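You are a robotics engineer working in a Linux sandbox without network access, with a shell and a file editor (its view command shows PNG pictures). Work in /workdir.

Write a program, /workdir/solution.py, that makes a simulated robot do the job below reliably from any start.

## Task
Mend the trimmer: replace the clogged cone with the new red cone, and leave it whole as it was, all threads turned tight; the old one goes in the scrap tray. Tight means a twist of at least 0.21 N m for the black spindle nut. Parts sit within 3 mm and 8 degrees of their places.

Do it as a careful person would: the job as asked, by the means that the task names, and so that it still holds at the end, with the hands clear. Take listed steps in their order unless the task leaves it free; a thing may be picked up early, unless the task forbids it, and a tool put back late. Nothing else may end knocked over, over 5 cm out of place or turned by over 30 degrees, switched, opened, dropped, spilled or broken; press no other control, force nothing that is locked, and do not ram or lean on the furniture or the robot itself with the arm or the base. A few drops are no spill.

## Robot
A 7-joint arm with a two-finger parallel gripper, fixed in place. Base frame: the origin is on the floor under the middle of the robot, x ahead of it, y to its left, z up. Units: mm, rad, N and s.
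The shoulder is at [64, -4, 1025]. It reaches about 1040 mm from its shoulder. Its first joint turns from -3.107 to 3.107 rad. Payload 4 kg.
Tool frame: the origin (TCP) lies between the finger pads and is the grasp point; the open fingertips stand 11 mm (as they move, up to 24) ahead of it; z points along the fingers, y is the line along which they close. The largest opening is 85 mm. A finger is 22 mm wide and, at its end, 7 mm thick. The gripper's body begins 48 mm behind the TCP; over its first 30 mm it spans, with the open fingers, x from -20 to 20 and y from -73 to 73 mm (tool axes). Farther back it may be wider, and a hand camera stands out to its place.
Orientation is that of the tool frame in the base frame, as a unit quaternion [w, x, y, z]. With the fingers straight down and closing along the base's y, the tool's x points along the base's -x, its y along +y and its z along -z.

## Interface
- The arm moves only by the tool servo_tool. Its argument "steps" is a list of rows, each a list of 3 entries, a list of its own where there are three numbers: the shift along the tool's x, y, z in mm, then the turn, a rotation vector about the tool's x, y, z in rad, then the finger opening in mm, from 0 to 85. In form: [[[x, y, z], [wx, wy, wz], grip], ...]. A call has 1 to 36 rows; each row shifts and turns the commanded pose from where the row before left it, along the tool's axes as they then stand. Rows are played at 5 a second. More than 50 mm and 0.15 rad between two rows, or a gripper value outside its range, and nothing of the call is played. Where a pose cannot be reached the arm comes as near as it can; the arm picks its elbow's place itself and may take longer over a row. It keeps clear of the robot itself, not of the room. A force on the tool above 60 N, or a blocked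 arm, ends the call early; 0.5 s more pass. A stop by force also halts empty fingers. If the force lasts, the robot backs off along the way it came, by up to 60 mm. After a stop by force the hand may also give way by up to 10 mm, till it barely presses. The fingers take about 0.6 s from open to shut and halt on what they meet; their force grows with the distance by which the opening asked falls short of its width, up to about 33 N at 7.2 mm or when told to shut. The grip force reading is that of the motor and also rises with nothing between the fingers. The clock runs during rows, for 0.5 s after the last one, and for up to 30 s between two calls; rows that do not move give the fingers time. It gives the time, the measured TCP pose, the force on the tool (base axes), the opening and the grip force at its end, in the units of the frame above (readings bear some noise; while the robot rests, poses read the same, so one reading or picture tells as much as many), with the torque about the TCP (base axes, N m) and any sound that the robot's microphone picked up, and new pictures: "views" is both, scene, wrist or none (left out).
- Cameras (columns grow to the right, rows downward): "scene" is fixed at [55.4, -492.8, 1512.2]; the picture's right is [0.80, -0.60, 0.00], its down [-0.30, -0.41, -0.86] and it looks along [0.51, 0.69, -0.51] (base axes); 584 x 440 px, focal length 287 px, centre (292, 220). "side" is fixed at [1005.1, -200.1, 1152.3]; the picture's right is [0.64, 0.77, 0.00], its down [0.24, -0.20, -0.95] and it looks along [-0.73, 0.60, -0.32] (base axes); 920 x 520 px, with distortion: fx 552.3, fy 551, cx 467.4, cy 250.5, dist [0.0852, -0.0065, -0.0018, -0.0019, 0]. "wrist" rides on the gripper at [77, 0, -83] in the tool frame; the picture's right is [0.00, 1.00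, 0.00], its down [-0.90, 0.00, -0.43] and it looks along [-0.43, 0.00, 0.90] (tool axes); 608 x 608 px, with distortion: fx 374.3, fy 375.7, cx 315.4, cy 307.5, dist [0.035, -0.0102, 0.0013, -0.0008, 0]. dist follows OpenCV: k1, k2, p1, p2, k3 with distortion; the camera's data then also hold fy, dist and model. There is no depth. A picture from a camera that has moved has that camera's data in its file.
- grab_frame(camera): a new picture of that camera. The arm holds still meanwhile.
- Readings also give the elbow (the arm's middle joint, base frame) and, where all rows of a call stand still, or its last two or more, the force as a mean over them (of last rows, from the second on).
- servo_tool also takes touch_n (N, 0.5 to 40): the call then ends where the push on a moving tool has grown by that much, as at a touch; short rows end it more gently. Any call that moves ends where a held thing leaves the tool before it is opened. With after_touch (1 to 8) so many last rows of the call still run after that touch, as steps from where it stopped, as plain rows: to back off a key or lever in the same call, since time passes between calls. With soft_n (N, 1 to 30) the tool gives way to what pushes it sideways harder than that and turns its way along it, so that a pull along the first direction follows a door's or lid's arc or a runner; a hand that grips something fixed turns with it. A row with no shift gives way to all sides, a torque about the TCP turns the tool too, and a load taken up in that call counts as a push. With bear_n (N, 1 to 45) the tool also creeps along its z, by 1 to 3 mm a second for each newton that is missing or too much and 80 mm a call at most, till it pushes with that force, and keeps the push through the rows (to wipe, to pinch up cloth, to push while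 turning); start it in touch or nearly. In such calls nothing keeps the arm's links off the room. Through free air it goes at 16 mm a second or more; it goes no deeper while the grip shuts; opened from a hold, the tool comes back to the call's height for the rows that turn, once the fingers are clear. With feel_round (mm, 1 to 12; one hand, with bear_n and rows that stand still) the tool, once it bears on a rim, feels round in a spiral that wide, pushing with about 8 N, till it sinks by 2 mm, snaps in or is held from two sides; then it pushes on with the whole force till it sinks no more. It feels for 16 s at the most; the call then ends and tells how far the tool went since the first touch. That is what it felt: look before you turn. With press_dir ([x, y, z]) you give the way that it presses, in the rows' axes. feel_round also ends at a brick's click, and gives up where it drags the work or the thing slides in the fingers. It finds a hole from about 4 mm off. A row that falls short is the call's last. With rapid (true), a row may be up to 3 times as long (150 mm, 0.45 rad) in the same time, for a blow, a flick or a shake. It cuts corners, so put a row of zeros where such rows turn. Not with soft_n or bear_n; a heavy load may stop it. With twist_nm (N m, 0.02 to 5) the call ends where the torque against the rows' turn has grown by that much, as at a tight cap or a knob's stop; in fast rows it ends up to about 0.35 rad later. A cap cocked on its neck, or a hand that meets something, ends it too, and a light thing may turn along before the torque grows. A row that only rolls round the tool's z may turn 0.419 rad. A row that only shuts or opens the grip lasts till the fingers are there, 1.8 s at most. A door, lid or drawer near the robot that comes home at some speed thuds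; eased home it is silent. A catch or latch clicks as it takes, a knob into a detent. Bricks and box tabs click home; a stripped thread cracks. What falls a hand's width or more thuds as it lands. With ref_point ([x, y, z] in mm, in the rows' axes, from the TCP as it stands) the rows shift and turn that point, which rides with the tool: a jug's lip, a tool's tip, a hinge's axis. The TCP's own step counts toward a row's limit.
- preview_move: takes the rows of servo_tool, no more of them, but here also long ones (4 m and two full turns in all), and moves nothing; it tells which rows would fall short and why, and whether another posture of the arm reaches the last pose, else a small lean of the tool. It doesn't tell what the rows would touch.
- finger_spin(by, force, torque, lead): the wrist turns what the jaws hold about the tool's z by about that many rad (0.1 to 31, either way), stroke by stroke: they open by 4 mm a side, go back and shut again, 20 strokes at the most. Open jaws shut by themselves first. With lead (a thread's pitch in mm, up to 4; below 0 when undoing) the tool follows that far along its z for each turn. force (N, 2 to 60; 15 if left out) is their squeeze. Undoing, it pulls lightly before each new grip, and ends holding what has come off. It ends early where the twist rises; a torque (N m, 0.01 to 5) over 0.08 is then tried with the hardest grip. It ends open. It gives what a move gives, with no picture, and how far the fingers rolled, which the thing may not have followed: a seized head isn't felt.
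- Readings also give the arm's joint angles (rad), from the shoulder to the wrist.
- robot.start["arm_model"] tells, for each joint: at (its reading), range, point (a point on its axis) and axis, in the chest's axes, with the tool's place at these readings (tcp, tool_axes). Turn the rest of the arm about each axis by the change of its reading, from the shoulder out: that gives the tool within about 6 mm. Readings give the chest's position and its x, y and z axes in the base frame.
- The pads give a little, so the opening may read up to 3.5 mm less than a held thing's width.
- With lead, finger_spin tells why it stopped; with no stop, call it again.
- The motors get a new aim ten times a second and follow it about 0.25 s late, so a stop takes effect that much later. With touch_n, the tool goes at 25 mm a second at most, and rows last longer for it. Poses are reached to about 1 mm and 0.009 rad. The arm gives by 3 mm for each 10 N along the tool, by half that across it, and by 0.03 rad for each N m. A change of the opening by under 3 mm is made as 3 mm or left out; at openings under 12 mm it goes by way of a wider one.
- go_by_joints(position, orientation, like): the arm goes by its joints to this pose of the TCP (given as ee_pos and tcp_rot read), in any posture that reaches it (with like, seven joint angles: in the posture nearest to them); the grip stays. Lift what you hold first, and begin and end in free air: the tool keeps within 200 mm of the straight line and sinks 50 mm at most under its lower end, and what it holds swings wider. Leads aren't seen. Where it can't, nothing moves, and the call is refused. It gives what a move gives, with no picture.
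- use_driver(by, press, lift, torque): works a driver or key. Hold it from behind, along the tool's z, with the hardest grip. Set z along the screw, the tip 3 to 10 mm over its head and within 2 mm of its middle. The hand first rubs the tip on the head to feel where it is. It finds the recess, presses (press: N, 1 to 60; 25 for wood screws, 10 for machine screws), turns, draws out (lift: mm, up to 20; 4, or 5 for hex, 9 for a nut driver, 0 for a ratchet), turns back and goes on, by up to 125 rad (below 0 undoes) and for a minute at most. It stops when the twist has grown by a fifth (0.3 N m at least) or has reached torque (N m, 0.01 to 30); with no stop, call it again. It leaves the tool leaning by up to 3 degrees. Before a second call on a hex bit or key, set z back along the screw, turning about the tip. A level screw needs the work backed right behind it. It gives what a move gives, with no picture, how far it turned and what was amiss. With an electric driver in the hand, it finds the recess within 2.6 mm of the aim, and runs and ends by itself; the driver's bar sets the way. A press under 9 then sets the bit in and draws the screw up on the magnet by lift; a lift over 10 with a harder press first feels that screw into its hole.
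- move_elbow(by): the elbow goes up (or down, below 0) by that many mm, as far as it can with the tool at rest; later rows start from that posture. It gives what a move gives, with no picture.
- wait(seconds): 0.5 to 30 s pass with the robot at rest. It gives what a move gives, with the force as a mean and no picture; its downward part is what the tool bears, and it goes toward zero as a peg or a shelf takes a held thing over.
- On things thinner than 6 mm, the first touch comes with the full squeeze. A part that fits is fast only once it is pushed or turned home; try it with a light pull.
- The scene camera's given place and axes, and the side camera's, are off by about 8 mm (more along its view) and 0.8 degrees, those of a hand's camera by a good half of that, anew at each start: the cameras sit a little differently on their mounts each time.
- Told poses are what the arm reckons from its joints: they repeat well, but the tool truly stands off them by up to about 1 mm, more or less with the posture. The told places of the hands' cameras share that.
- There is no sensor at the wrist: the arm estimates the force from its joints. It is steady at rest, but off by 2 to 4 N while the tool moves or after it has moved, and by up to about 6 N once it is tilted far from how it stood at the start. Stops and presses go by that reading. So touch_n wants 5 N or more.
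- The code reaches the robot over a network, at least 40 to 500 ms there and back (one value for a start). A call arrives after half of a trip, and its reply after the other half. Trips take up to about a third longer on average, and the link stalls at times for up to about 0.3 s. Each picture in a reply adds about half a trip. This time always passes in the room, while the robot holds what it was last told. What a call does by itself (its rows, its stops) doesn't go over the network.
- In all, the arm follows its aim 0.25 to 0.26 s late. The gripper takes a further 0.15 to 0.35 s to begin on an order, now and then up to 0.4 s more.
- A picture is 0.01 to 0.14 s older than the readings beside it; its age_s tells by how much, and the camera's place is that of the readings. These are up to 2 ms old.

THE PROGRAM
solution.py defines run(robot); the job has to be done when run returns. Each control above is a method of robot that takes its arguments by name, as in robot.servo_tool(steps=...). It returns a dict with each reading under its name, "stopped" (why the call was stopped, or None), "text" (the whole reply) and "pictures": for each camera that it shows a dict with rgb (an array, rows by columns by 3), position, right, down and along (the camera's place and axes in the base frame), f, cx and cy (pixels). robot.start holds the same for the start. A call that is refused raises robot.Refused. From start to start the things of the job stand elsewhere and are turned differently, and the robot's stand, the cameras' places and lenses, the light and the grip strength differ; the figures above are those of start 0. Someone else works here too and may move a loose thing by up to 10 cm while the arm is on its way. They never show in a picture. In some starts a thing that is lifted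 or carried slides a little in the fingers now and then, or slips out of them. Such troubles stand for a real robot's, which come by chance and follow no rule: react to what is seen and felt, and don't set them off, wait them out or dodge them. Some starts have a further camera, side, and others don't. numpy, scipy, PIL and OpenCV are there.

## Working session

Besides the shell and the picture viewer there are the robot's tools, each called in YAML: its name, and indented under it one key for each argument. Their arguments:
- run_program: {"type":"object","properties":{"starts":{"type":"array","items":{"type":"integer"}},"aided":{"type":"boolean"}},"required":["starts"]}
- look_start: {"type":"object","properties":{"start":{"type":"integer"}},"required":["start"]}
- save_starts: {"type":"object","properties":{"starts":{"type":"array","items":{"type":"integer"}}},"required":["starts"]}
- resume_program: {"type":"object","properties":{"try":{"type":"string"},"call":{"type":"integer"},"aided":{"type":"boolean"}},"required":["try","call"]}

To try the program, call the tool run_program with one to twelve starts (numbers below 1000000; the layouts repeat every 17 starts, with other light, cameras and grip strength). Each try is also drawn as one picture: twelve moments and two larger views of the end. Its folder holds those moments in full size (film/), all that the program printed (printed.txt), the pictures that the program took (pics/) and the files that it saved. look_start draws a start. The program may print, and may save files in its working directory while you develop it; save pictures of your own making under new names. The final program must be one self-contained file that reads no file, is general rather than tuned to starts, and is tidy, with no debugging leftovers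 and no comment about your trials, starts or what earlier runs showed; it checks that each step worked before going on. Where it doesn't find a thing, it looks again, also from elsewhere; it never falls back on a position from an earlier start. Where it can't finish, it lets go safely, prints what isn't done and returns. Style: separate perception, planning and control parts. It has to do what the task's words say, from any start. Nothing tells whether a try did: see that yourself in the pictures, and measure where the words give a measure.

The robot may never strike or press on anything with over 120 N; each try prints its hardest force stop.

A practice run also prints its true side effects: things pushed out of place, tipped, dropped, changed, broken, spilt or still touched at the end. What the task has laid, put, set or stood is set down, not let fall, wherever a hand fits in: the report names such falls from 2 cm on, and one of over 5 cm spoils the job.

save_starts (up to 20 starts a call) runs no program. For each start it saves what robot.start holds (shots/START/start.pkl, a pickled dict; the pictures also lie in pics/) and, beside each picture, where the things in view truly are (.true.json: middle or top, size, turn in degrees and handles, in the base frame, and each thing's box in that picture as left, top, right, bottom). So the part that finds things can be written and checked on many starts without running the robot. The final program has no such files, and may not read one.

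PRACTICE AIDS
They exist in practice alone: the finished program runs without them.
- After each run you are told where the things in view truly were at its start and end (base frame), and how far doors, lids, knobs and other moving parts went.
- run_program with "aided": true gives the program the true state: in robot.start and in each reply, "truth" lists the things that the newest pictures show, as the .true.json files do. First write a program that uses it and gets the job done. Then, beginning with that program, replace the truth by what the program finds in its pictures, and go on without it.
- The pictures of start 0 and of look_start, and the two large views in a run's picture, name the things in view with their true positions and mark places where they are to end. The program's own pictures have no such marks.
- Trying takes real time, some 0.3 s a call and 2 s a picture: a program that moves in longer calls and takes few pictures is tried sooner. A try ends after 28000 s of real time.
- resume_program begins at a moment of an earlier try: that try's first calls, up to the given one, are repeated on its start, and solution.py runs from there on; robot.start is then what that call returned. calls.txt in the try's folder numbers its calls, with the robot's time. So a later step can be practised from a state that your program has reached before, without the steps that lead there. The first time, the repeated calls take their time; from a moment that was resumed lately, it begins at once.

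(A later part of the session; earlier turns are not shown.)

View /tmp/a.png

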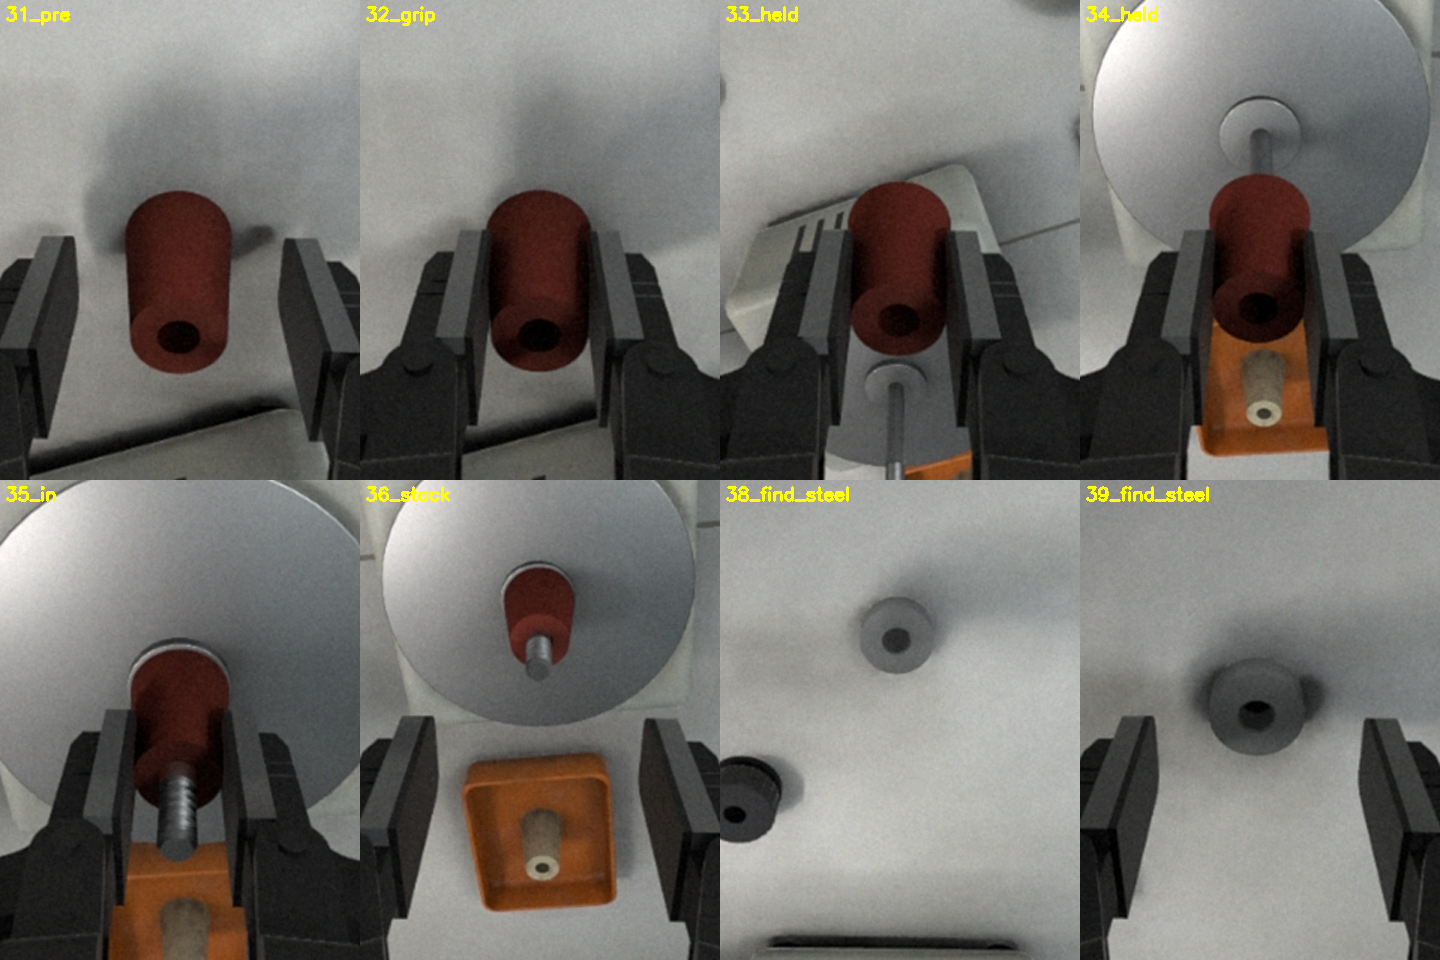

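run_program:
  starts: [18,20,21,22,25,26,29,30,31,32,33]
  aided: true

```text
start 18: the program ran to its end; ended at 572 s after 147 calls; force stops 0; side effects: none; picture: runs/010_start18/film.png
truly, at the start (base frame, mm): red cone middle [394.0, 518.0, 758.0], turned 156.0 degrees; steel flange middle [611.0, 400.0, 864.0], turned -45.0 degrees; black spindle nut middle [611.0, 400.0, 877.0], turned -45.0 degrees; clogged cone middle [611.0, 400.0, 842.0], turned -45.0 degrees; scrap tray top [735.0, 255.0, 744.0], turned -45.0 degrees; arch trimmer middle [611.0, 400.0, 811.0], turned -45.0 degrees
truly, at the end (base frame, mm): red cone middle [611.0, 400.0, 842.0], turned 131.0 degrees; steel flange middle [612.0, 400.0, 864.0], turned -39.0 degrees; black spindle nut middle [611.0, 400.0, 877.0], turned -45.0 degrees; clogged cone middle [734.0, 256.0, 762.0], turned -175.0 degrees; scrap tray top [735.0, 255.0, 744.0], turned -45.0 degrees; arch trimmer middle [611.0, 400.0, 811.0], turned -45.0 degrees; cast brush middle [735.0, 481.0, 748.0], turned -37.0 degrees; scrap tray middle [735.0, 255.0, 752.0], turned -45.0 degrees; dial middle [615.0, 630.0, 788.0], turned to 0.0 degrees (shut 0.0, open 355.0); kitchen timer middle [615.0, 630.0, 757.0], turned -45.0 degrees; bath time dial middle [854.0, 650.0, 775.0], turned to 0.0 degrees (shut 0.0, open 270.0); bath go key middle [889.0, 624.0, 775.0], slid to -0.0 (shut 0.0, open 2.0); kitchen scale tare button middle [940.0, 268.0, 759.0], slid to -0.0 (shut 0.0, open 2.0); kitchen scale middle [962.0, 368.0, 749.0], turned -45.0 degrees; curing time dial middle [645.0, 787.0, 825.0], turned to 0.0 degrees (shut 0.0, open 270.0); top blue cabinet drawer middle [562.0, 435.0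, 526.0], slid to 0.0 (shut 0.0, open 315.0)
truly, parts that move: dial turns from 0 (shut) to 355 (open) degrees: 0 at the start, 0 to 0 on the way, 0 at the end; curing time dial turns from 0 (shut) to 270 (open) degrees: 0 at the start, 0 to 0 on the way, 0 at the end; start key slides from 0 (shut) to 2 (open) mm: -0 at the start, -0 to -0 on the way, -0 at the end; bath time dial turns from 0 (shut) to 270 (open) degrees: 0 at the start, 0 to 0 on the way, 0 at the end; bath go key slides from 0 (shut) to 2 (open) mm: -0 at the start, -0 to -0 on the way, -0 at the end; kitchen scale tare button slides from 0 (shut) to 2 (open) mm: -0 at the start, -0 to -0 on the way, -0 at the end; top blue cabinet drawer slides from 0 (shut) to 315 (open) mm: 0 at the start, 0 to 0 on the way, 0 at the end; curing box door turns from 0 (shut) to 115 (open) degrees: 0 at the start, 0 to 0 on the way, 0 at the end

start 20: the program ran to its end; ended at 539 s after 146 calls; force stops 0; side effects: none; picture: runs/010_start20/film.png
truly, at the start (base frame, mm): red cone middle [460.0, 331.0, 758.0], turned -10.0 degrees; steel flange middle [576.0, 294.0, 864.0], turned -45.0 degrees; black spindle nut middle [576.0, 294.0, 877.0], turned -45.0 degrees; clogged cone middle [576.0, 294.0, 842.0], turned -45.0 degrees; scrap tray top [700.0, 149.0, 744.0], turned -45.0 degrees; arch trimmer middle [576.0, 294.0, 811.0], turned -45.0 degrees; dial middle [580.0, 523.0, 788.0], turned to 0.0 degrees (shut 0.0, open 355.0); cast brush middle [700.0, 375.0, 748.0], turned -37.0 degrees; scrap tray middle [700.0, 149.0, 752.0], turned -45.0 degrees; kitchen timer middle [580.0, 523.0, 757.0], turned -45.0 degrees
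truly, at the end (base frame, mm): red cone middle [576.0, 293.0, 842.0], turned -62.0 degrees; steel flange middle [576.0, 293.0, 864.0], turned -45.0 degrees; black spindle nut middle [576.0, 294.0, 877.0], turned -55.0 degrees; clogged cone middle [700.0, 149.0, 762.0], turned 147.0 degrees; scrap tray top [700.0, 149.0, 744.0], turned -45.0 degrees; arch trimmer middle [576.0, 294.0, 811.0], turned -45.0 degrees; cast brush middle [700.0, 375.0, 748.0], turned -37.0 degrees; scrap tray middle [700.0, 149.0, 752.0], turned -45.0 degrees; dial middle [580.0, 523.0, 788.0], turned to 0.0 degrees (shut 0.0, open 355.0); kitchen timer middle [580.0, 523.0, 757.0], turned -45.0 degrees; bath time dial middle [819.0, 543.0, 775.0], turned to 0.0 degrees (shut 0.0, open 270.0); bath go key middle [854.0, 518.0, 775.0], slid to -0.0 (shut 0.0, open 2.0); kitchen scale tare button middle [904.0, 162.0, 759.0], slid to -0.0 (shut 0.0, open 2.0); kitchen scale middle [926.0, 262.0, 749.0], turned -45.0 degrees; curing time dial middle [609.0, 681.0, 825.0], turned to 0.0 degrees (shut 0.0, open 270.0); top blue cabinet drawer middle [527.0, 329.0, 526.0], slid to 0.0 (shut 0.0, open 315.0)
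truly, parts that move: dial turns from 0 (shut) to 355 (open) degrees: 0 at the start, 0 to 0 on the way, 0 at the end; curing time dial turns from 0 (shut) to 270 (open) degrees: 0 at the start, 0 to 0 on the way, 0 at the end; start key slides from 0 (shut) to 2 (open) mm: -0 at the start, -0 to -0 on the way, -0 at the end; curing box door turns from 0 (shut) to 115 (open) degrees: 0 at the start, 0 to 0 on the way, 0 at the end; bath time dial turns from 0 (shut) to 270 (open) degrees: 0 at the start, 0 to 0 on the way, 0 at the end; bath go key slides from 0 (shut) to 2 (open) mm: -0 at the start, -0 to -0 on the way, -0 at the end; kitchen scale tare button slides from 0 (shut) to 2 (open) mm: -0 at the start, -0 to -0 on the way, -0 at the end; top blue cabinet drawer slides from 0 (shut) to 315 (open) mm: 0 at the start, 0 to 0 on the way, 0 at the end

start 21: the program ran to its end; ended at 576 s after 147 calls; force stops 0; side effects: none; picture: runs/010_start21/film.png
truly, at the start (base frame, mm): red cone middle [372.0, 561.0, 758.0], turned -17.0 degrees; steel flange middle [541.0, 470.0, 864.0], turned -45.0 degrees; black spindle nut middle [541.0, 470.0, 877.0], turned -45.0 degrees; clogged cone middle [541.0, 470.0, 842.0], turned -45.0 degrees; scrap tray top [665.0, 326.0, 744.0], turned -45.0 degrees; arch trimmer middle [541.0, 470.0, 811.0], turned -45.0 degrees
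truly, at the end (base frame, mm): red cone middle [541.0, 470.0, 842.0], turned -33.0 degrees; steel flange middle [541.0, 470.0, 864.0], turned -40.0 degrees; black spindle nut middle [541.0, 470.0, 877.0], turned -31.0 degrees; clogged cone middle [665.0, 325.0, 762.0], turned 136.0 degrees; scrap tray top [665.0, 326.0, 744.0], turned -45.0 degrees; arch trimmer middle [541.0, 470.0, 811.0], turned -45.0 degrees; cast brush middle [664.0, 552.0, 748.0], turned -37.0 degrees; scrap tray middle [665.0, 326.0, 752.0], turned -45.0 degrees; dial middle [544.0, 700.0, 788.0], turned to 0.0 degrees (shut 0.0, open 355.0); kitchen timer middle [544.0, 700.0, 757.0], turned -45.0 degrees; bath time dial middle [783.0, 720.0, 775.0], turned to 0.0 degrees (shut 0.0, open 270.0); bath go key middle [818.0, 695.0, 775.0], slid to -0.0 (shut 0.0, open 2.0); kitchen scale tare button middle [869.0, 339.0, 759.0], slid to -0.0 (shut 0.0, open 2.0); kitchen scale middle [891.0, 439.0, 749.0], turned -45.0 degrees; curing time dial middle [574.0, 857.0, 825.0], turned to 0.0 degrees (shut 0.0, open 270.0); top blue cabinet drawer middle [491.0, 506.0, 526.0], slid to 0.0 (shut 0.0, open 315.0)
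truly, parts that move: dial turns from 0 (shut) to 355 (open) degrees: 0 at the start, 0 to 0 on the way, 0 at the end; bath time dial turns from 0 (shut) to 270 (open) degrees: 0 at the start, 0 to 0 on the way, 0 at the end; bath go key slides from 0 (shut) to 2 (open) mm: -0 at the start, -0 to -0 on the way, -0 at the end; kitchen scale tare button slides from 0 (shut) to 2 (open) mm: -0 at the start, -0 to -0 on the way, -0 at the end; curing time dial turns from 0 (shut) to 270 (open) degrees: 0 at the start, 0 to 0 on the way, 0 at the end; top blue cabinet drawer slides from 0 (shut) to 315 (open) mm: 0 at the start, 0 to 0 on the way, 0 at the end; start key slides from 0 (shut) to 2 (open) mm: -0 at the start, -0 to -0 on the way, -0 at the end; curing box door turns from 0 (shut) to 115 (open) degrees: 0 at the start, 0 to 0 on the way, 0 at the end

start 22: the program ran to its end; ended at 273 s after 65 calls; force stops 0; side effects: at cone worn was dropped, not set down; picture: runs/010_start22/film.png
truly, at the start (base frame, mm): red cone middle [397.0, 354.0, 758.0], turned -74.0 degrees; steel flange middle [505.0, 294.0, 864.0], turned -45.0 degrees; black spindle nut middle [505.0, 294.0, 877.0], turned -45.0 degrees; clogged cone middle [505.0, 294.0, 842.0], turned -45.0 degrees; scrap tray top [629.0, 149.0, 744.0], turned -45.0 degrees
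truly, at the end (base frame, mm): red cone middle [397.0, 354.0, 758.0], turned -74.0 degrees; steel flange middle [350.0, 449.0, 744.0], turned -33.0 degrees; black spindle nut middle [441.0, 442.0, 748.0], turned -52.0 degrees; clogged cone middle [505.0, 294.0, 842.0], turned -50.0 degrees; scrap tray top [629.0, 149.0, 744.0], turned -45.0 degrees; arch trimmer middle [505.0, 294.0, 811.0], turned -45.0 degrees; cast brush middle [629.0, 375.0, 748.0], turned -37.0 degrees; dial middle [509.0, 523.0, 788.0], turned to 0.0 degrees (shut 0.0, open 355.0); scrap tray middle [629.0, 149.0, 752.0], turned -45.0 degrees; kitchen timer middle [509.0, 523.0, 757.0], turned -45.0 degrees; bath time dial middle [748.0, 543.0, 775.0], turned to 0.0 degrees (shut 0.0, open 270.0); bath go key middle [783.0, 518.0, 775.0], slid to -0.0 (shut 0.0, open 2.0); curing time dial middle [539.0, 681.0, 825.0], turned to 0.0 degrees (shut 0.0, open 270.0); kitchen scale tare button middle [834.0, 162.0, 759.0], slid to -0.0 (shut 0.0, open 2.0); kitchen scale middle [855.0, 262.0, 749.0], turned -45.0 degrees; bath lid middle [785.0, 601.0, 880.0], turned -45.0 degrees
truly, parts that move: dial turns from 0 (shut) to 355 (open) degrees: 0 at the start, 0 to 0 on the way, 0 at the end; curing time dial turns from 0 (shut) to 270 (open) degrees: 0 at the start, 0 to 0 on the way, 0 at the end; start key slides from 0 (shut) to 2 (open) mm: -0 at the start, -0 to -0 on the way, -0 at the end; curing box door turns from 0 (shut) to 115 (open) degrees: 0 at the start, 0 to 0 on the way, 0 at the end; bath time dial turns from 0 (shut) to 270 (open) degrees: 0 at the start, 0 to 0 on the way, 0 at the end; bath go key slides from 0 (shut) to 2 (open) mm: -0 at the start, -0 to -0 on the way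, -0 at the end; kitchen scale tare button slides from 0 (shut) to 2 (open) mm: -0 at the start, -0 to -0 on the way, -0 at the end; top blue cabinet drawer slides from 0 (shut) to 315 (open) mm: 0 at the start, 0 to 0 on the way, 0 at the end

start 25: the program ran to its end; ended at 577 s after 147 calls; force stops 0; side effects: none; picture: runs/010_start25/film.png
truly, at the start (base frame, mm): red cone middle [481.0, 512.0, 758.0], turned -83.0 degrees; steel flange middle [541.0, 400.0, 864.0], turned -45.0 degrees; black spindle nut middle [541.0, 400.0, 877.0], turned -45.0 degrees; clogged cone middle [541.0, 400.0, 842.0], turned -45.0 degrees; scrap tray top [665.0, 255.0, 744.0], turned -45.0 degrees; arch trimmer middle [541.0, 400.0, 811.0], turned -45.0 degrees
truly, at the end (base frame, mm): red cone middle [541.0, 400.0, 842.0], turned -70.0 degrees; steel flange middle [541.0, 400.0, 864.0], turned -43.0 degrees; black spindle nut middle [541.0, 400.0, 877.0], turned -45.0 degrees; clogged cone middle [665.0, 256.0, 762.0], turned 136.0 degrees; scrap tray top [665.0, 255.0, 744.0], turned -45.0 degrees; arch trimmer middle [541.0, 400.0, 811.0], turned -45.0 degrees; cast brush middle [664.0, 481.0, 748.0], turned -37.0 degrees; scrap tray middle [665.0, 255.0, 752.0], turned -45.0 degrees; dial middle [544.0, 630.0, 788.0], turned to 0.0 degrees (shut 0.0, open 355.0); kitchen timer middle [544.0, 630.0, 757.0], turned -45.0 degrees; bath time dial middle [783.0, 650.0, 775.0], turned to 0.0 degrees (shut 0.0, open 270.0); bath go key middle [818.0, 624.0, 775.0], slid to -0.0 (shut 0.0, open 2.0); kitchen scale middle [891.0, 368.0, 749.0], turned -45.0 degrees; curing time dial middle [574.0, 787.0, 825.0], turned to 0.0 degrees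 (shut 0.0, open 270.0); bath lid middle [820.0, 707.0, 880.0], turned -45.0 degrees; start key middle [571.0, 799.0, 784.0], slid to -0.0 (shut 0.0, open 2.0)
truly, parts that move: dial turns from 0 (shut) to 355 (open) degrees: 0 at the start, 0 to 0 on the way, 0 at the end; curing time dial turns from 0 (shut) to 270 (open) degrees: 0 at the start, 0 to 0 on the way, 0 at the end; start key slides from 0 (shut) to 2 (open) mm: -0 at the start, -0 to -0 on the way, -0 at the end; curing box door turns from 0 (shut) to 115 (open) degrees: 0 at the start, 0 to 0 on the way, 0 at the end; bath time dial turns from 0 (shut) to 270 (open) degrees: 0 at the start, 0 to 0 on the way, 0 at the end; bath go key slides from 0 (shut) to 2 (open) mm: -0 at the start, -0 to -0 on the way, -0 at the end; kitchen scale tare button slides from 0 (shut) to 2 (open) mm: -0 at the start, -0 to -0 on the way, -0 at the end

start 26: the program ran to its end; ended at 314 s after 94 calls; force stops 0; side effects: none; picture: runs/010_start26/film.png
truly, at the start (base frame, mm): red cone middle [683.0, 118.0, 758.0], turned 143.0 degrees; steel flange middle [665.0, 0.0, 864.0], turned -90.0 degrees; black spindle nut middle [665.0, 0.0, 877.0], turned -90.0 degrees; clogged cone middle [665.0, 0.0, 842.0], turned -90.0 degrees; scrap tray top [650.0, -190.0, 744.0], turned -90.0 degrees; scrap tray middle [650.0, -190.0, 752.0], turned -90.0 degrees; arch trimmer middle [665.0, 0.0, 811.0], turned -90.0 degrees; kitchen scale tare button middle [804.0, -325.0, 759.0], slid to -0.0 (shut 0.0, open 2.0)
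truly, at the end (base frame, mm): red cone middle [744.0, 134.0, 758.0], turned 147.0 degrees; steel flange middle [665.0, 290.0, 744.0], turned -90.0 degrees; black spindle nut middle [665.0, 221.0, 748.0], turned -91.0 degrees; clogged cone middle [650.0, -190.0, 762.0], turned 86.0 degrees; scrap tray top [650.0, -190.0, 744.0], turned -90.0 degrees; arch trimmer middle [665.0, 0.0, 811.0], turned -90.0 degrees; cast brush middle [810.0, -30.0, 748.0], turned -82.0 degrees; dial middle [830.0, 160.0, 788.0], turned to 0.0 degrees (shut 0.0, open 355.0); scrap tray middle [650.0, -190.0, 752.0], turned -90.0 degrees; kitchen timer middle [830.0, 160.0, 757.0], turned -90.0 degrees; bath time dial middle [1013.0, 5.0, 775.0], turned to 0.0 degrees (shut 0.0, open 270.0); bath go key middle [1020.0, -38.0, 775.0], slid to -0.0 (shut 0.0, open 2.0); curing time dial middle [962.0, 250.0, 825.0], turned to 0.0 degrees (shut 0.0, open 270.0); kitchen scale tare button middle [804.0, -325.0, 759.0], slid to -0.0 (shut 0.0, open 2.0); kitchen scale middle [890.0, -270.0, 749.0], turned -90.0 degrees; bath lid middle [1080.0, 20.0, 880.0], turned -90.0 degrees
truly, parts that move: kitchen scale tare button slides from 0 (shut) to 2 (open) mm: -0 at the start, -0 to -0 on the way, -0 at the end; dial turns from 0 (shut) to 355 (open) degrees: 0 at the start, 0 to 0 on the way, 0 at the end; curing time dial turns from 0 (shut) to 270 (open) degrees: 0 at the start, 0 to 0 on the way, 0 at the end; start key slides from 0 (shut) to 2 (open) mm: -0 at the start, -0 to -0 on the way, -0 at the end; curing box door turns from 0 (shut) to 115 (open) degrees: 0 at the start, 0 to 0 on the way, 0 at the end; bath time dial turns from 0 (shut) to 270 (open) degrees: 0 at the start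, 0 to 0 on the way, 0 at the end; bath go key slides from 0 (shut) to 2 (open) mm: -0 at the start, -0 to -0 on the way, -0 at the end; top blue cabinet drawer slides from 0 (shut) to 315 (open) mm: 0 at the start, 0 to 0 on the way, 0 at the end

start 29: the program ran to its end; ended at 589 s after 147 calls; force stops 0; side effects: none; picture: runs/010_start29/film.png
truly, at the start (base frame, mm): red cone middle [401.0, 500.0, 758.0], turned -113.0 degrees; steel flange middle [541.0, 400.0, 864.0], turned -45.0 degrees; black spindle nut middle [541.0, 400.0, 877.0], turned -45.0 degrees; clogged cone middle [541.0, 400.0, 842.0], turned -45.0 degrees; scrap tray top [665.0, 255.0, 744.0], turned -45.0 degrees; arch trimmer middle [541.0, 400.0, 811.0], turned -45.0 degrees; scrap tray middle [665.0, 255.0, 752.0], turned -45.0 degrees
truly, at the end (base frame, mm): red cone middle [541.0, 400.0, 842.0], turned -127.0 degrees; steel flange middle [541.0, 399.0, 864.0], turned -43.0 degrees; black spindle nut middle [541.0, 400.0, 877.0], turned -44.0 degrees; clogged cone middle [665.0, 254.0, 762.0], turned 136.0 degrees; scrap tray top [665.0, 255.0, 744.0], turned -45.0 degrees; arch trimmer middle [541.0, 400.0, 811.0], turned -45.0 degrees; cast brush middle [664.0, 481.0, 748.0], turned -37.0 degrees; scrap tray middle [665.0, 255.0, 752.0], turned -45.0 degrees; dial middle [544.0, 630.0, 788.0], turned to 0.0 degrees (shut 0.0, open 355.0); kitchen timer middle [544.0, 630.0, 757.0], turned -45.0 degrees; bath time dial middle [783.0, 650.0, 775.0], turned to 0.0 degrees (shut 0.0, open 270.0); bath go key middle [818.0, 624.0, 775.0], slid to -0.0 (shut 0.0, open 2.0); kitchen scale tare button middle [869.0, 268.0, 759.0], slid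 to -0.0 (shut 0.0, open 2.0); kitchen scale middle [891.0, 368.0, 749.0], turned -45.0 degrees; curing time dial middle [574.0, 787.0, 825.0], turned to 0.0 degrees (shut 0.0, open 270.0); top blue cabinet drawer middle [491.0, 435.0, 526.0], slid to 0.0 (shut 0.0, open 315.0)
truly, parts that move: dial turns from 0 (shut) to 355 (open) degrees: 0 at the start, 0 to 0 on the way, 0 at the end; curing time dial turns from 0 (shut) to 270 (open) degrees: 0 at the start, 0 to 0 on the way, 0 at the end; start key slides from 0 (shut) to 2 (open) mm: -0 at the start, -0 to -0 on the way, -0 at the end; curing box door turns from 0 (shut) to 115 (open) degrees: 0 at the start, 0 to 0 on the way, 0 at the end; bath time dial turns from 0 (shut) to 270 (open) degrees: 0 at the start, 0 to 0 on the way, 0 at the end; bath go key slides from 0 (shut) to 2 (open) mm: -0 at the start, -0 to -0 on the way, -0 at the end; kitchen scale tare button slides from 0 (shut) to 2 (open) mm: -0 at the start, -0 to -0 on the way, -0 at the end; top blue cabinet drawer slides from 0 (shut) to 315 (open) mm: 0 at the start, 0 to 0 on the way, 0 at the end

start 30: the program ran to its end; ended at 570 s after 147 calls; force stops 0; side effects: none; picture: runs/010_start30/film.png
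truly, at the start (base frame, mm): red cone middle [416.0, 487.0, 758.0], turned 163.0 degrees; steel flange middle [541.0, 400.0, 864.0], turned -45.0 degrees; black spindle nut middle [541.0, 400.0, 877.0], turned -45.0 degrees; clogged cone middle [541.0, 400.0, 842.0], turned -45.0 degrees; scrap tray top [665.0, 255.0, 744.0], turned -45.0 degrees
truly, at the end (base frame, mm): red cone middle [541.0, 400.0, 842.0], turned 146.0 degrees; steel flange middle [541.0, 400.0, 864.0], turned -44.0 degrees; black spindle nut middle [541.0, 400.0, 877.0], turned -44.0 degrees; clogged cone middle [666.0, 255.0, 762.0], turned 136.0 degrees; scrap tray top [665.0, 255.0, 744.0], turned -45.0 degrees; arch trimmer middle [541.0, 400.0, 811.0], turned -45.0 degrees; cast brush middle [664.0, 481.0, 748.0], turned -37.0 degrees; scrap tray middle [665.0, 255.0, 752.0], turned -45.0 degrees; dial middle [544.0, 630.0, 788.0], turned to 0.0 degrees (shut 0.0, open 355.0); kitchen timer middle [544.0, 630.0, 757.0], turned -45.0 degrees; bath time dial middle [783.0, 650.0, 775.0], turned to 0.0 degrees (shut 0.0, open 270.0); bath go key middle [818.0, 624.0, 775.0], slid to -0.0 (shut 0.0, open 2.0); kitchen scale tare button middle [869.0, 268.0, 759.0], slid to -0.0 (shut 0.0, open 2.0); kitchen scale middle [891.0, 368.0, 749.0], turned -45.0 degrees; curing time dial middle [574.0, 787.0, 825.0], turned to 0.0 degrees (shut 0.0, open 270.0); top blue cabinet drawer middle [491.0, 435.0, 526.0], slid to 0.0 (shut 0.0, open 315.0)
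truly, parts that move: dial turns from 0 (shut) to 355 (open) degrees: 0 at the start, 0 to 0 on the way, 0 at the end; kitchen scale tare button slides from 0 (shut) to 2 (open) mm: -0 at the start, -0 to -0 on the way, -0 at the end; curing time dial turns from 0 (shut) to 270 (open) degrees: 0 at the start, 0 to 0 on the way, 0 at the end; start key slides from 0 (shut) to 2 (open) mm: -0 at the start, -0 to -0 on the way, -0 at the end; curing box door turns from 0 (shut) to 115 (open) degrees: 0 at the start, 0 to 0 on the way, 0 at the end; bath time dial turns from 0 (shut) to 270 (open) degrees: 0 at the start, 0 to 0 on the way, 0 at the end; bath go key slides from 0 (shut) to 2 (open) mm: -0 at the start, -0 to -0 on the way, -0 at the end; top blue cabinet drawer slides from 0 (shut) to 315 (open) mm: 0 at the start, 0 to 0 on the way, 0 at the end

start 31: the program ran to its end; ended at 350 s after 94 calls; force stops 0; side effects: none; picture: runs/010_start31/film.png
truly, at the start (base frame, mm): red cone middle [454.0, 542.0, 758.0], turned 122.0 degrees; steel flange middle [541.0, 470.0, 864.0], turned -45.0 degrees; black spindle nut middle [541.0, 470.0, 877.0], turned -45.0 degrees; clogged cone middle [541.0, 470.0, 842.0], turned -45.0 degrees; scrap tray top [665.0, 326.0, 744.0], turned -45.0 degrees
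truly, at the end (base frame, mm): red cone middle [494.0, 610.0, 758.0], turned 124.0 degrees; steel flange middle [335.0, 675.0, 744.0], turned -44.0 degrees; black spindle nut middle [385.0, 627.0, 748.0], turned -42.0 degrees; clogged cone middle [665.0, 326.0, 762.0], turned 131.0 degrees; scrap tray top [665.0, 326.0, 744.0], turned -45.0 degrees; arch trimmer middle [541.0, 470.0, 811.0], turned -45.0 degrees; cast brush middle [664.0, 552.0, 748.0], turned -37.0 degrees; dial middle [544.0, 700.0, 788.0], turned to 0.0 degrees (shut 0.0, open 355.0); scrap tray middle [665.0, 326.0, 752.0], turned -45.0 degrees; kitchen timer middle [544.0, 700.0, 757.0], turned -45.0 degrees; bath time dial middle [783.0, 720.0, 775.0], turned to 0.0 degrees (shut 0.0, open 270.0); curing time dial middle [574.0, 857.0, 825.0], turned to 0.0 degrees (shut 0.0, open 270.0); kitchen scale tare button middle [869.0, 339.0, 759.0], slid to -0.0 (shut 0.0, open 2.0); kitchen scale middle [891.0, 439.0, 749.0], turned -45.0 degrees; bath lid middle [820.0, 778.0, 880.0], turned -45.0 degrees
truly, parts that move: dial turns from 0 (shut) to 355 (open) degrees: 0 at the start, 0 to 0 on the way, 0 at the end; bath time dial turns from 0 (shut) to 270 (open) degrees: 0 at the start, 0 to 0 on the way, 0 at the end; bath go key slides from 0 (shut) to 2 (open) mm: -0 at the start, -0 to -0 on the way, -0 at the end; kitchen scale tare button slides from 0 (shut) to 2 (open) mm: -0 at the start, -0 to -0 on the way, -0 at the end; curing time dial turns from 0 (shut) to 270 (open) degrees: 0 at the start, 0 to 0 on the way, 0 at the end; top blue cabinet drawer slides from 0 (shut) to 315 (open) mm: 0 at the start, 0 to 0 on the way, 0 at the end; start key slides from 0 (shut) to 2 (open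) mm: -0 at the start, -0 to -0 on the way, -0 at the end; curing box door turns from 0 (shut) to 115 (open) degrees: 0 at the start, 0 to 0 on the way, 0 at the end

start 32: the program ran to its end; ended at 567 s after 147 calls; force stops 0; side effects: none; picture: runs/010_start32/film.png
truly, at the start (base frame, mm): red cone middle [319.0, 480.0, 758.0], turned -175.0 degrees; steel flange middle [470.0, 400.0, 864.0], turned -45.0 degrees; black spindle nut middle [470.0, 400.0, 877.0], turned -45.0 degrees; clogged cone middle [470.0, 400.0, 842.0], turned -45.0 degrees; scrap tray top [594.0, 255.0, 744.0], turned -45.0 degrees; arch trimmer middle [470.0, 400.0, 811.0], turned -45.0 degrees
truly, at the end (base frame, mm): red cone middle [470.0, 400.0, 842.0], turned 167.0 degrees; steel flange middle [471.0, 400.0, 864.0], turned -45.0 degrees; black spindle nut middle [470.0, 400.0, 877.0], turned -59.0 degrees; clogged cone middle [594.0, 256.0, 762.0], turned 132.0 degrees; scrap tray top [594.0, 255.0, 744.0], turned -45.0 degrees; arch trimmer middle [470.0, 400.0, 811.0], turned -45.0 degrees; cast brush middle [594.0, 481.0, 748.0], turned -37.0 degrees; scrap tray middle [594.0, 255.0, 752.0], turned -45.0 degrees; dial middle [474.0, 629.0, 788.0], turned to 0.0 degrees (shut 0.0, open 355.0); kitchen timer middle [474.0, 629.0, 757.0], turned -45.0 degrees; bath time dial middle [713.0, 649.0, 775.0], turned to 0.0 degrees (shut 0.0, open 270.0); bath go key middle [748.0, 623.0, 775.0], slid to -0.0 (shut 0.0, open 2.0); kitchen scale tare button middle [798.0, 268.0, 759.0], slid to -0.0 (shut 0.0, open 2.0); kitchen scale middle [820.0, 368.0, 749.0], turned -45.0 degrees; curing time dial middle [504.0, 786.0, 825.0], turned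 to 0.0 degrees (shut 0.0, open 270.0); top blue cabinet drawer middle [421.0, 435.0, 526.0], slid to 0.0 (shut 0.0, open 315.0)
truly, parts that move: dial turns from 0 (shut) to 355 (open) degrees: 0 at the start, 0 to 0 on the way, 0 at the end; curing time dial turns from 0 (shut) to 270 (open) degrees: 0 at the start, 0 to 0 on the way, 0 at the end; start key slides from 0 (shut) to 2 (open) mm: -0 at the start, -0 to -0 on the way, -0 at the end; curing box door turns from 0 (shut) to 115 (open) degrees: 0 at the start, 0 to 0 on the way, 0 at the end; bath time dial turns from 0 (shut) to 270 (open) degrees: 0 at the start, 0 to 0 on the way, 0 at the end; bath go key slides from 0 (shut) to 2 (open) mm: -0 at the start, -0 to -0 on the way, -0 at the end; kitchen scale tare button slides from 0 (shut) to 2 (open) mm: -0 at the start, -0 to -0 on the way, -0 at the end; top blue cabinet drawer slides from 0 (shut) to 315 (open) mm: 0 at the start, 0 to 0 on the way, 0 at the end

start 33: the program ran to its end; ended at 337 s after 94 calls; force stops 0; side effects: none; picture: runs/010_start33/film.png
truly, at the start (base frame, mm): red cone middle [374.0, 685.0, 758.0], turned -152.0 degrees; steel flange middle [541.0, 470.0, 864.0], turned -45.0 degrees; black spindle nut middle [541.0, 470.0, 877.0], turned -45.0 degrees; clogged cone middle [541.0, 470.0, 842.0], turned -45.0 degrees; scrap tray top [665.0, 325.0, 744.0], turned -45.0 degrees
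truly, at the end (base frame, mm): red cone middle [374.0, 685.0, 758.0], turned -152.0 degrees; steel flange middle [343.0, 583.0, 744.0], turned -29.0 degrees; black spindle nut middle [435.0, 576.0, 748.0], turned -41.0 degrees; clogged cone middle [665.0, 325.0, 762.0], turned 131.0 degrees; scrap tray top [665.0, 325.0, 744.0], turned -45.0 degrees; arch trimmer middle [541.0, 470.0, 811.0], turned -45.0 degrees; cast brush middle [665.0, 552.0, 748.0], turned -37.0 degrees; dial middle [544.0, 700.0, 788.0], turned to 0.0 degrees (shut 0.0, open 355.0); scrap tray middle [665.0, 325.0, 752.0], turned -45.0 degrees; kitchen timer middle [544.0, 700.0, 757.0], turned -45.0 degrees; bath time dial middle [784.0, 720.0, 775.0], turned to 0.0 degrees (shut 0.0, open 270.0); bath go key middle [819.0, 694.0, 775.0], slid to -0.0 (shut 0.0, open 2.0); curing time dial middle [574.0, 857.0, 825.0], turned to 0.0 degrees (shut 0.0, open 270.0); kitchen scale tare button middle [869.0, 339.0, 759.0], slid to -0.0 (shut 0.0, open 2.0); kitchen scale middle [891.0, 438.0, 749.0], turned -45.0 degrees; bath lid middle [820.0, 778.0, 880.0], turned -45.0 degrees
truly, parts that move: dial turns from 0 (shut) to 355 (open) degrees: 0 at the start, 0 to 0 on the way, 0 at the end; bath time dial turns from 0 (shut) to 270 (open) degrees: 0 at the start, 0 to 0 on the way, 0 at the end; bath go key slides from 0 (shut) to 2 (open) mm: -0 at the start, -0 to -0 on the way, -0 at the end; kitchen scale tare button slides from 0 (shut) to 2 (open) mm: -0 at the start, -0 to -0 on the way, -0 at the end; curing time dial turns from 0 (shut) to 270 (open) degrees: 0 at the start, 0 to 0 on the way, 0 at the end; top blue cabinet drawer slides from 0 (shut) to 315 (open) mm: 0 at the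 start, 0 to 0 on the way, 0 at the end; start key slides from 0 (shut) to 2 (open) mm: -0 at the start, -0 to -0 on the way, -0 at the end; curing box door turns from 0 (shut) to 115 (open) degrees: 0 at the start, 0 to 0 on the way, 0 at the end
```

```bash
cd /workdir; for s in 22 26 31 33; do echo == $s; grep -B$([ $s = 22 ] && echo 9 || echo 19) LOST runs/010_start$s/log.txt | sed 's/spindle \[[^;]*; steel \[[^;]*;//; s/ q7.*elb [0-9.]*//; s/tray.*//' | sed $([ $s = 22 ] && echo 's/red.*//' || echo 's/clogged[^;]*;//') | cut -c1-230; done; grep -l MOVED runs/0*/log.txt
```

```text
== 22
   LOOK 19 stack  clogged [505.0, 294.0, 842.0] t0; 
go       t265.2 [505.0, 293.8, 860.0] F[0.4, -0.3, -0.3] w48.4/0.0 
   LOOK 20 pre  clogged [505.0, 294.0, 842.0] t0; 
jaw      t266.5 [504.9, 293.8, 859.8] F[0.4, -0.4, -0.3] w24.4/37.3 
   LOOK 21 grip  clogged [505.0, 293.0, 842.0] t0; 
go       t269.2 [505.0, 294.0, 931.8] F[0.4, -0.2, -0.5] w14.4/2.4 
   LOOK 22 held  clogged [505.0, 294.0, 842.0] t0; 
go       t269.8 [505.0, 293.7, 931.0] F[0.6, -0.7, 0.3] w0.0/26.9 stopped in row 1: the held thing left the tool; the commanded pose is now the measu
   LOOK 23 held  clogged [505.0, 294.0, 842.0] t0; 
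LOST clogged cone
== 26
jaw      t297.1 [666.1, 0.3, 940.3] F[0.3, 1.8, -1.6] w85.0/0.0 
go       t298.3 [684.6, 117.5, 939.3] F[0.2, 1.1, -0.4] w85.0/0.2 
   LOOK 28 find_red spindle [665.0, 221.0, 748.0] t0;  red [683.0, 118.0, 758.0] t0; 
go       t299.7 [684.1, 117.8, 830.7] F[1.0, -0.6, 1.2] w85.0/0.0 
   LOOK 29 find_red spindle [665.0, 221.0, 748.0] t0;  red [683.0, 118.0, 758.0] t0; 
jaw      t301.1 [683.4, 117.9, 830.1] F[1.0, -0.5, 0.4] w48.3/0.1 
go       t301.9 [683.8, 118.1, 811.4] F[0.8, 0.0, 0.4] w48.3/0.0 
   LOOK 30 find_red spindle [665.0, 221.0, 748.0] t0;  red [740.0, 126.0, 758.0] t0; 
MOVED LATE
go       t303.2 [740.4, 126.7, 811.1] F[1.1, -1.4, -1.1] w48.3/0.0 
go       t304.6 [743.0, 125.9, 786.1] F[1.9, 0.3, 10.2] w51.4/1.9 
   LOOK 31 pre spindle [665.0, 221.0, 748.0] t0;  red [744.0, 133.0, 758.0] t0; 
jaw      t306.7 [741.1, 126.4, 781.1] F[-0.1, -0.1, 5.7] w39.5/23.7 
   LOOK 32 grip spindle [665.0, 221.0, 748.0] t0;  red [740.0, 135.0, 760.0] t7; 
go       t308.1 [739.8, 126.0, 846.6] F[1.1, 0.5, 0.6] w0.0/29.4 stopped in row 3: the held thing left the tool; the commanded pose is now the measured one
   LOOK 33 held spindle [665.0, 221.0, 748.0] t0;  red [744.0, 134.0, 758.0] t0; 
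go       t310.0 [664.8, 0.0, 931.8] F[1.6, 1.1, -0.3] w0.0/29.2 
go       t310.8 [664.7, -0.0, 923.9] F[0.7, 1.8, 0.2] w0.0/29.6 
   LOOK 34 held spindle [665.0, 221.0, 748.0] t0;  red [744.0, 134.0, 758.0] t0; 
LOST red cone
== 31
jaw      t325.4 [540.6, 469.2, 940.6] F[1.1, -1.6, 0.0] w85.2/0.1 
go       t327.0 [454.4, 540.6, 940.3] F[0.8, -0.6, -0.3] w85.2/0.0 
   LOOK 28 find_red   red [454.0, 542.0, 758.0] t0; 
go       t329.1 [453.1, 542.2, 830.1] F[-0.2, 0.6, 1.2] w85.2/0.0 
   LOOK 29 find_red   red [454.0, 542.0, 758.0] t0; 
jaw      t331.1 [453.1, 542.1, 829.9] F[-0.1, 0.8, 0.7] w48.4/0.0 
go       t332.3 [454.1, 542.4, 811.9] F[-1.5, 1.0, 1.1] w48.4/0.1 
   LOOK 30 find_red   red [494.0, 610.0, 758.0] t0; 
MOVED LATE
go       t335.2 [483.8, 593.9, 809.9] F[-0.5, -1.2, -0.5] w48.4/0.0 out of reach, approached as far as the arm can: row 2 (row 2: joint 4 at its end (1 is at the shoulder); short
go       t336.6 [485.1, 596.7, 801.9] F[1.6, -0.5, 0.6] w48.4/0.0 out of reach, approached as far as the arm can: row 2 (row 2: joint 4 at its end (1 is at the shoulder); short
   LOOK 31 pre   red [494.0, 610.0, 758.0] t0; 
jaw      t339.0 [485.2, 596.7, 802.0] F[1.7, -0.5, 0.6] w0.0/30.1 
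   LOOK 32 grip   red [494.0, 610.0, 758.0] t0; 
go       t340.9 [485.7, 597.0, 812.7] F[1.2, -0.2, 1.4] w0.0/30.2 out of reach, approached as far as the arm can: row 1 (row 1: joint 4 at its end (1 is at the shoulder); short
   LOOK 33 held   red [494.0, 610.0, 758.0] t0; 
go       t343.7 [540.1, 470.2, 930.9] F[1.7, -0.4, 1.4] w0.0/29.8 
go       t344.8 [541.7, 469.2, 923.4] F[-0.6, -2.0, -0.3] w0.0/30.4 
   LOOK 34 held   red [494.0, 610.0, 758.0] t0; 
LOST red cone
== 33
   LOOK 27 stack   red [374.0, 685.0, 758.0] t0; 
jaw      t311.3 [540.9, 470.5, 939.8] F[0.0, -0.6, -1.0] w85.2/0.1 
go       t313.6 [454.1, 580.9, 938.4] F[0.3, -0.3, -0.4] w85.2/0.1 out of reach, approached as far as the arm can: row 4 (row 4: joint 4 at its end (1 is at the shoulder); short
   LOOK 28 find_red   red [374.0, 685.0, 758.0] t0; 
go       t316.4 [425.4, 613.5, 902.0] F[0.4, -0.9, -0.4] w85.2/0.1 out of reach, approached as far as the arm can: row 2 (row 2: joint 4 at its end (1 is at the shoulder); short
   LOOK 29 find_red   red [374.0, 685.0, 758.0] t0; 
jaw      t318.2 [425.5, 613.4, 901.9] F[0.4, -0.9, -0.3] w48.4/0.1 
go       t320.1 [411.4, 629.7, 878.4] F[0.2, -0.7, -0.5] w48.4/0.1 out of reach, approached as far as the arm can: row 2 (row 2: joint 4 at its end (1 is at the shoulder); short
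   LOOK 30 find_red   red [374.0, 685.0, 758.0] t0; 
go       t322.2 [402.3, 640.0, 863.2] F[1.4, -2.1, -0.1] w48.4/0.0 out of reach, approached as far as the arm can: row 1 (row 1: joint 4 at its end (1 is at the shoulder); short
go       t323.9 [393.6, 650.4, 839.5] F[0.9, -0.8, 0.6] w48.4/0.0 out of reach, approached as far as the arm can: row 4 (row 4: joint 4 at its end (1 is at the shoulder); short
   LOOK 31 pre   red [374.0, 685.0, 758.0] t0; 
jaw      t326.1 [393.9, 650.0, 839.0] F[1.0, -0.9, 0.6] w0.0/31.0 
   LOOK 32 grip   red [374.0, 685.0, 758.0] t0; 
go       t328.4 [390.0, 652.2, 848.8] F[0.3, -0.6, 0.5] w0.0/31.0 out of reach, approached as far as the arm can: row 1 (row 1: joint 4 at its end (1 is at the shoulder); short
   LOOK 33 held   red [374.0, 685.0, 758.0] t0; 
go       t331.5 [541.6, 469.4, 930.0] F[0.2, -1.2, 0.9] w0.0/31.0 
go       t332.6 [541.2, 470.4, 924.2] F[0.4, -1.1, -0.5] w0.0/31.4 
   LOOK 34 held   red [374.0, 685.0, 758.0] t0; 
LOST red cone
runs/010_start26/log.txt
runs/010_start31/log.txt
```

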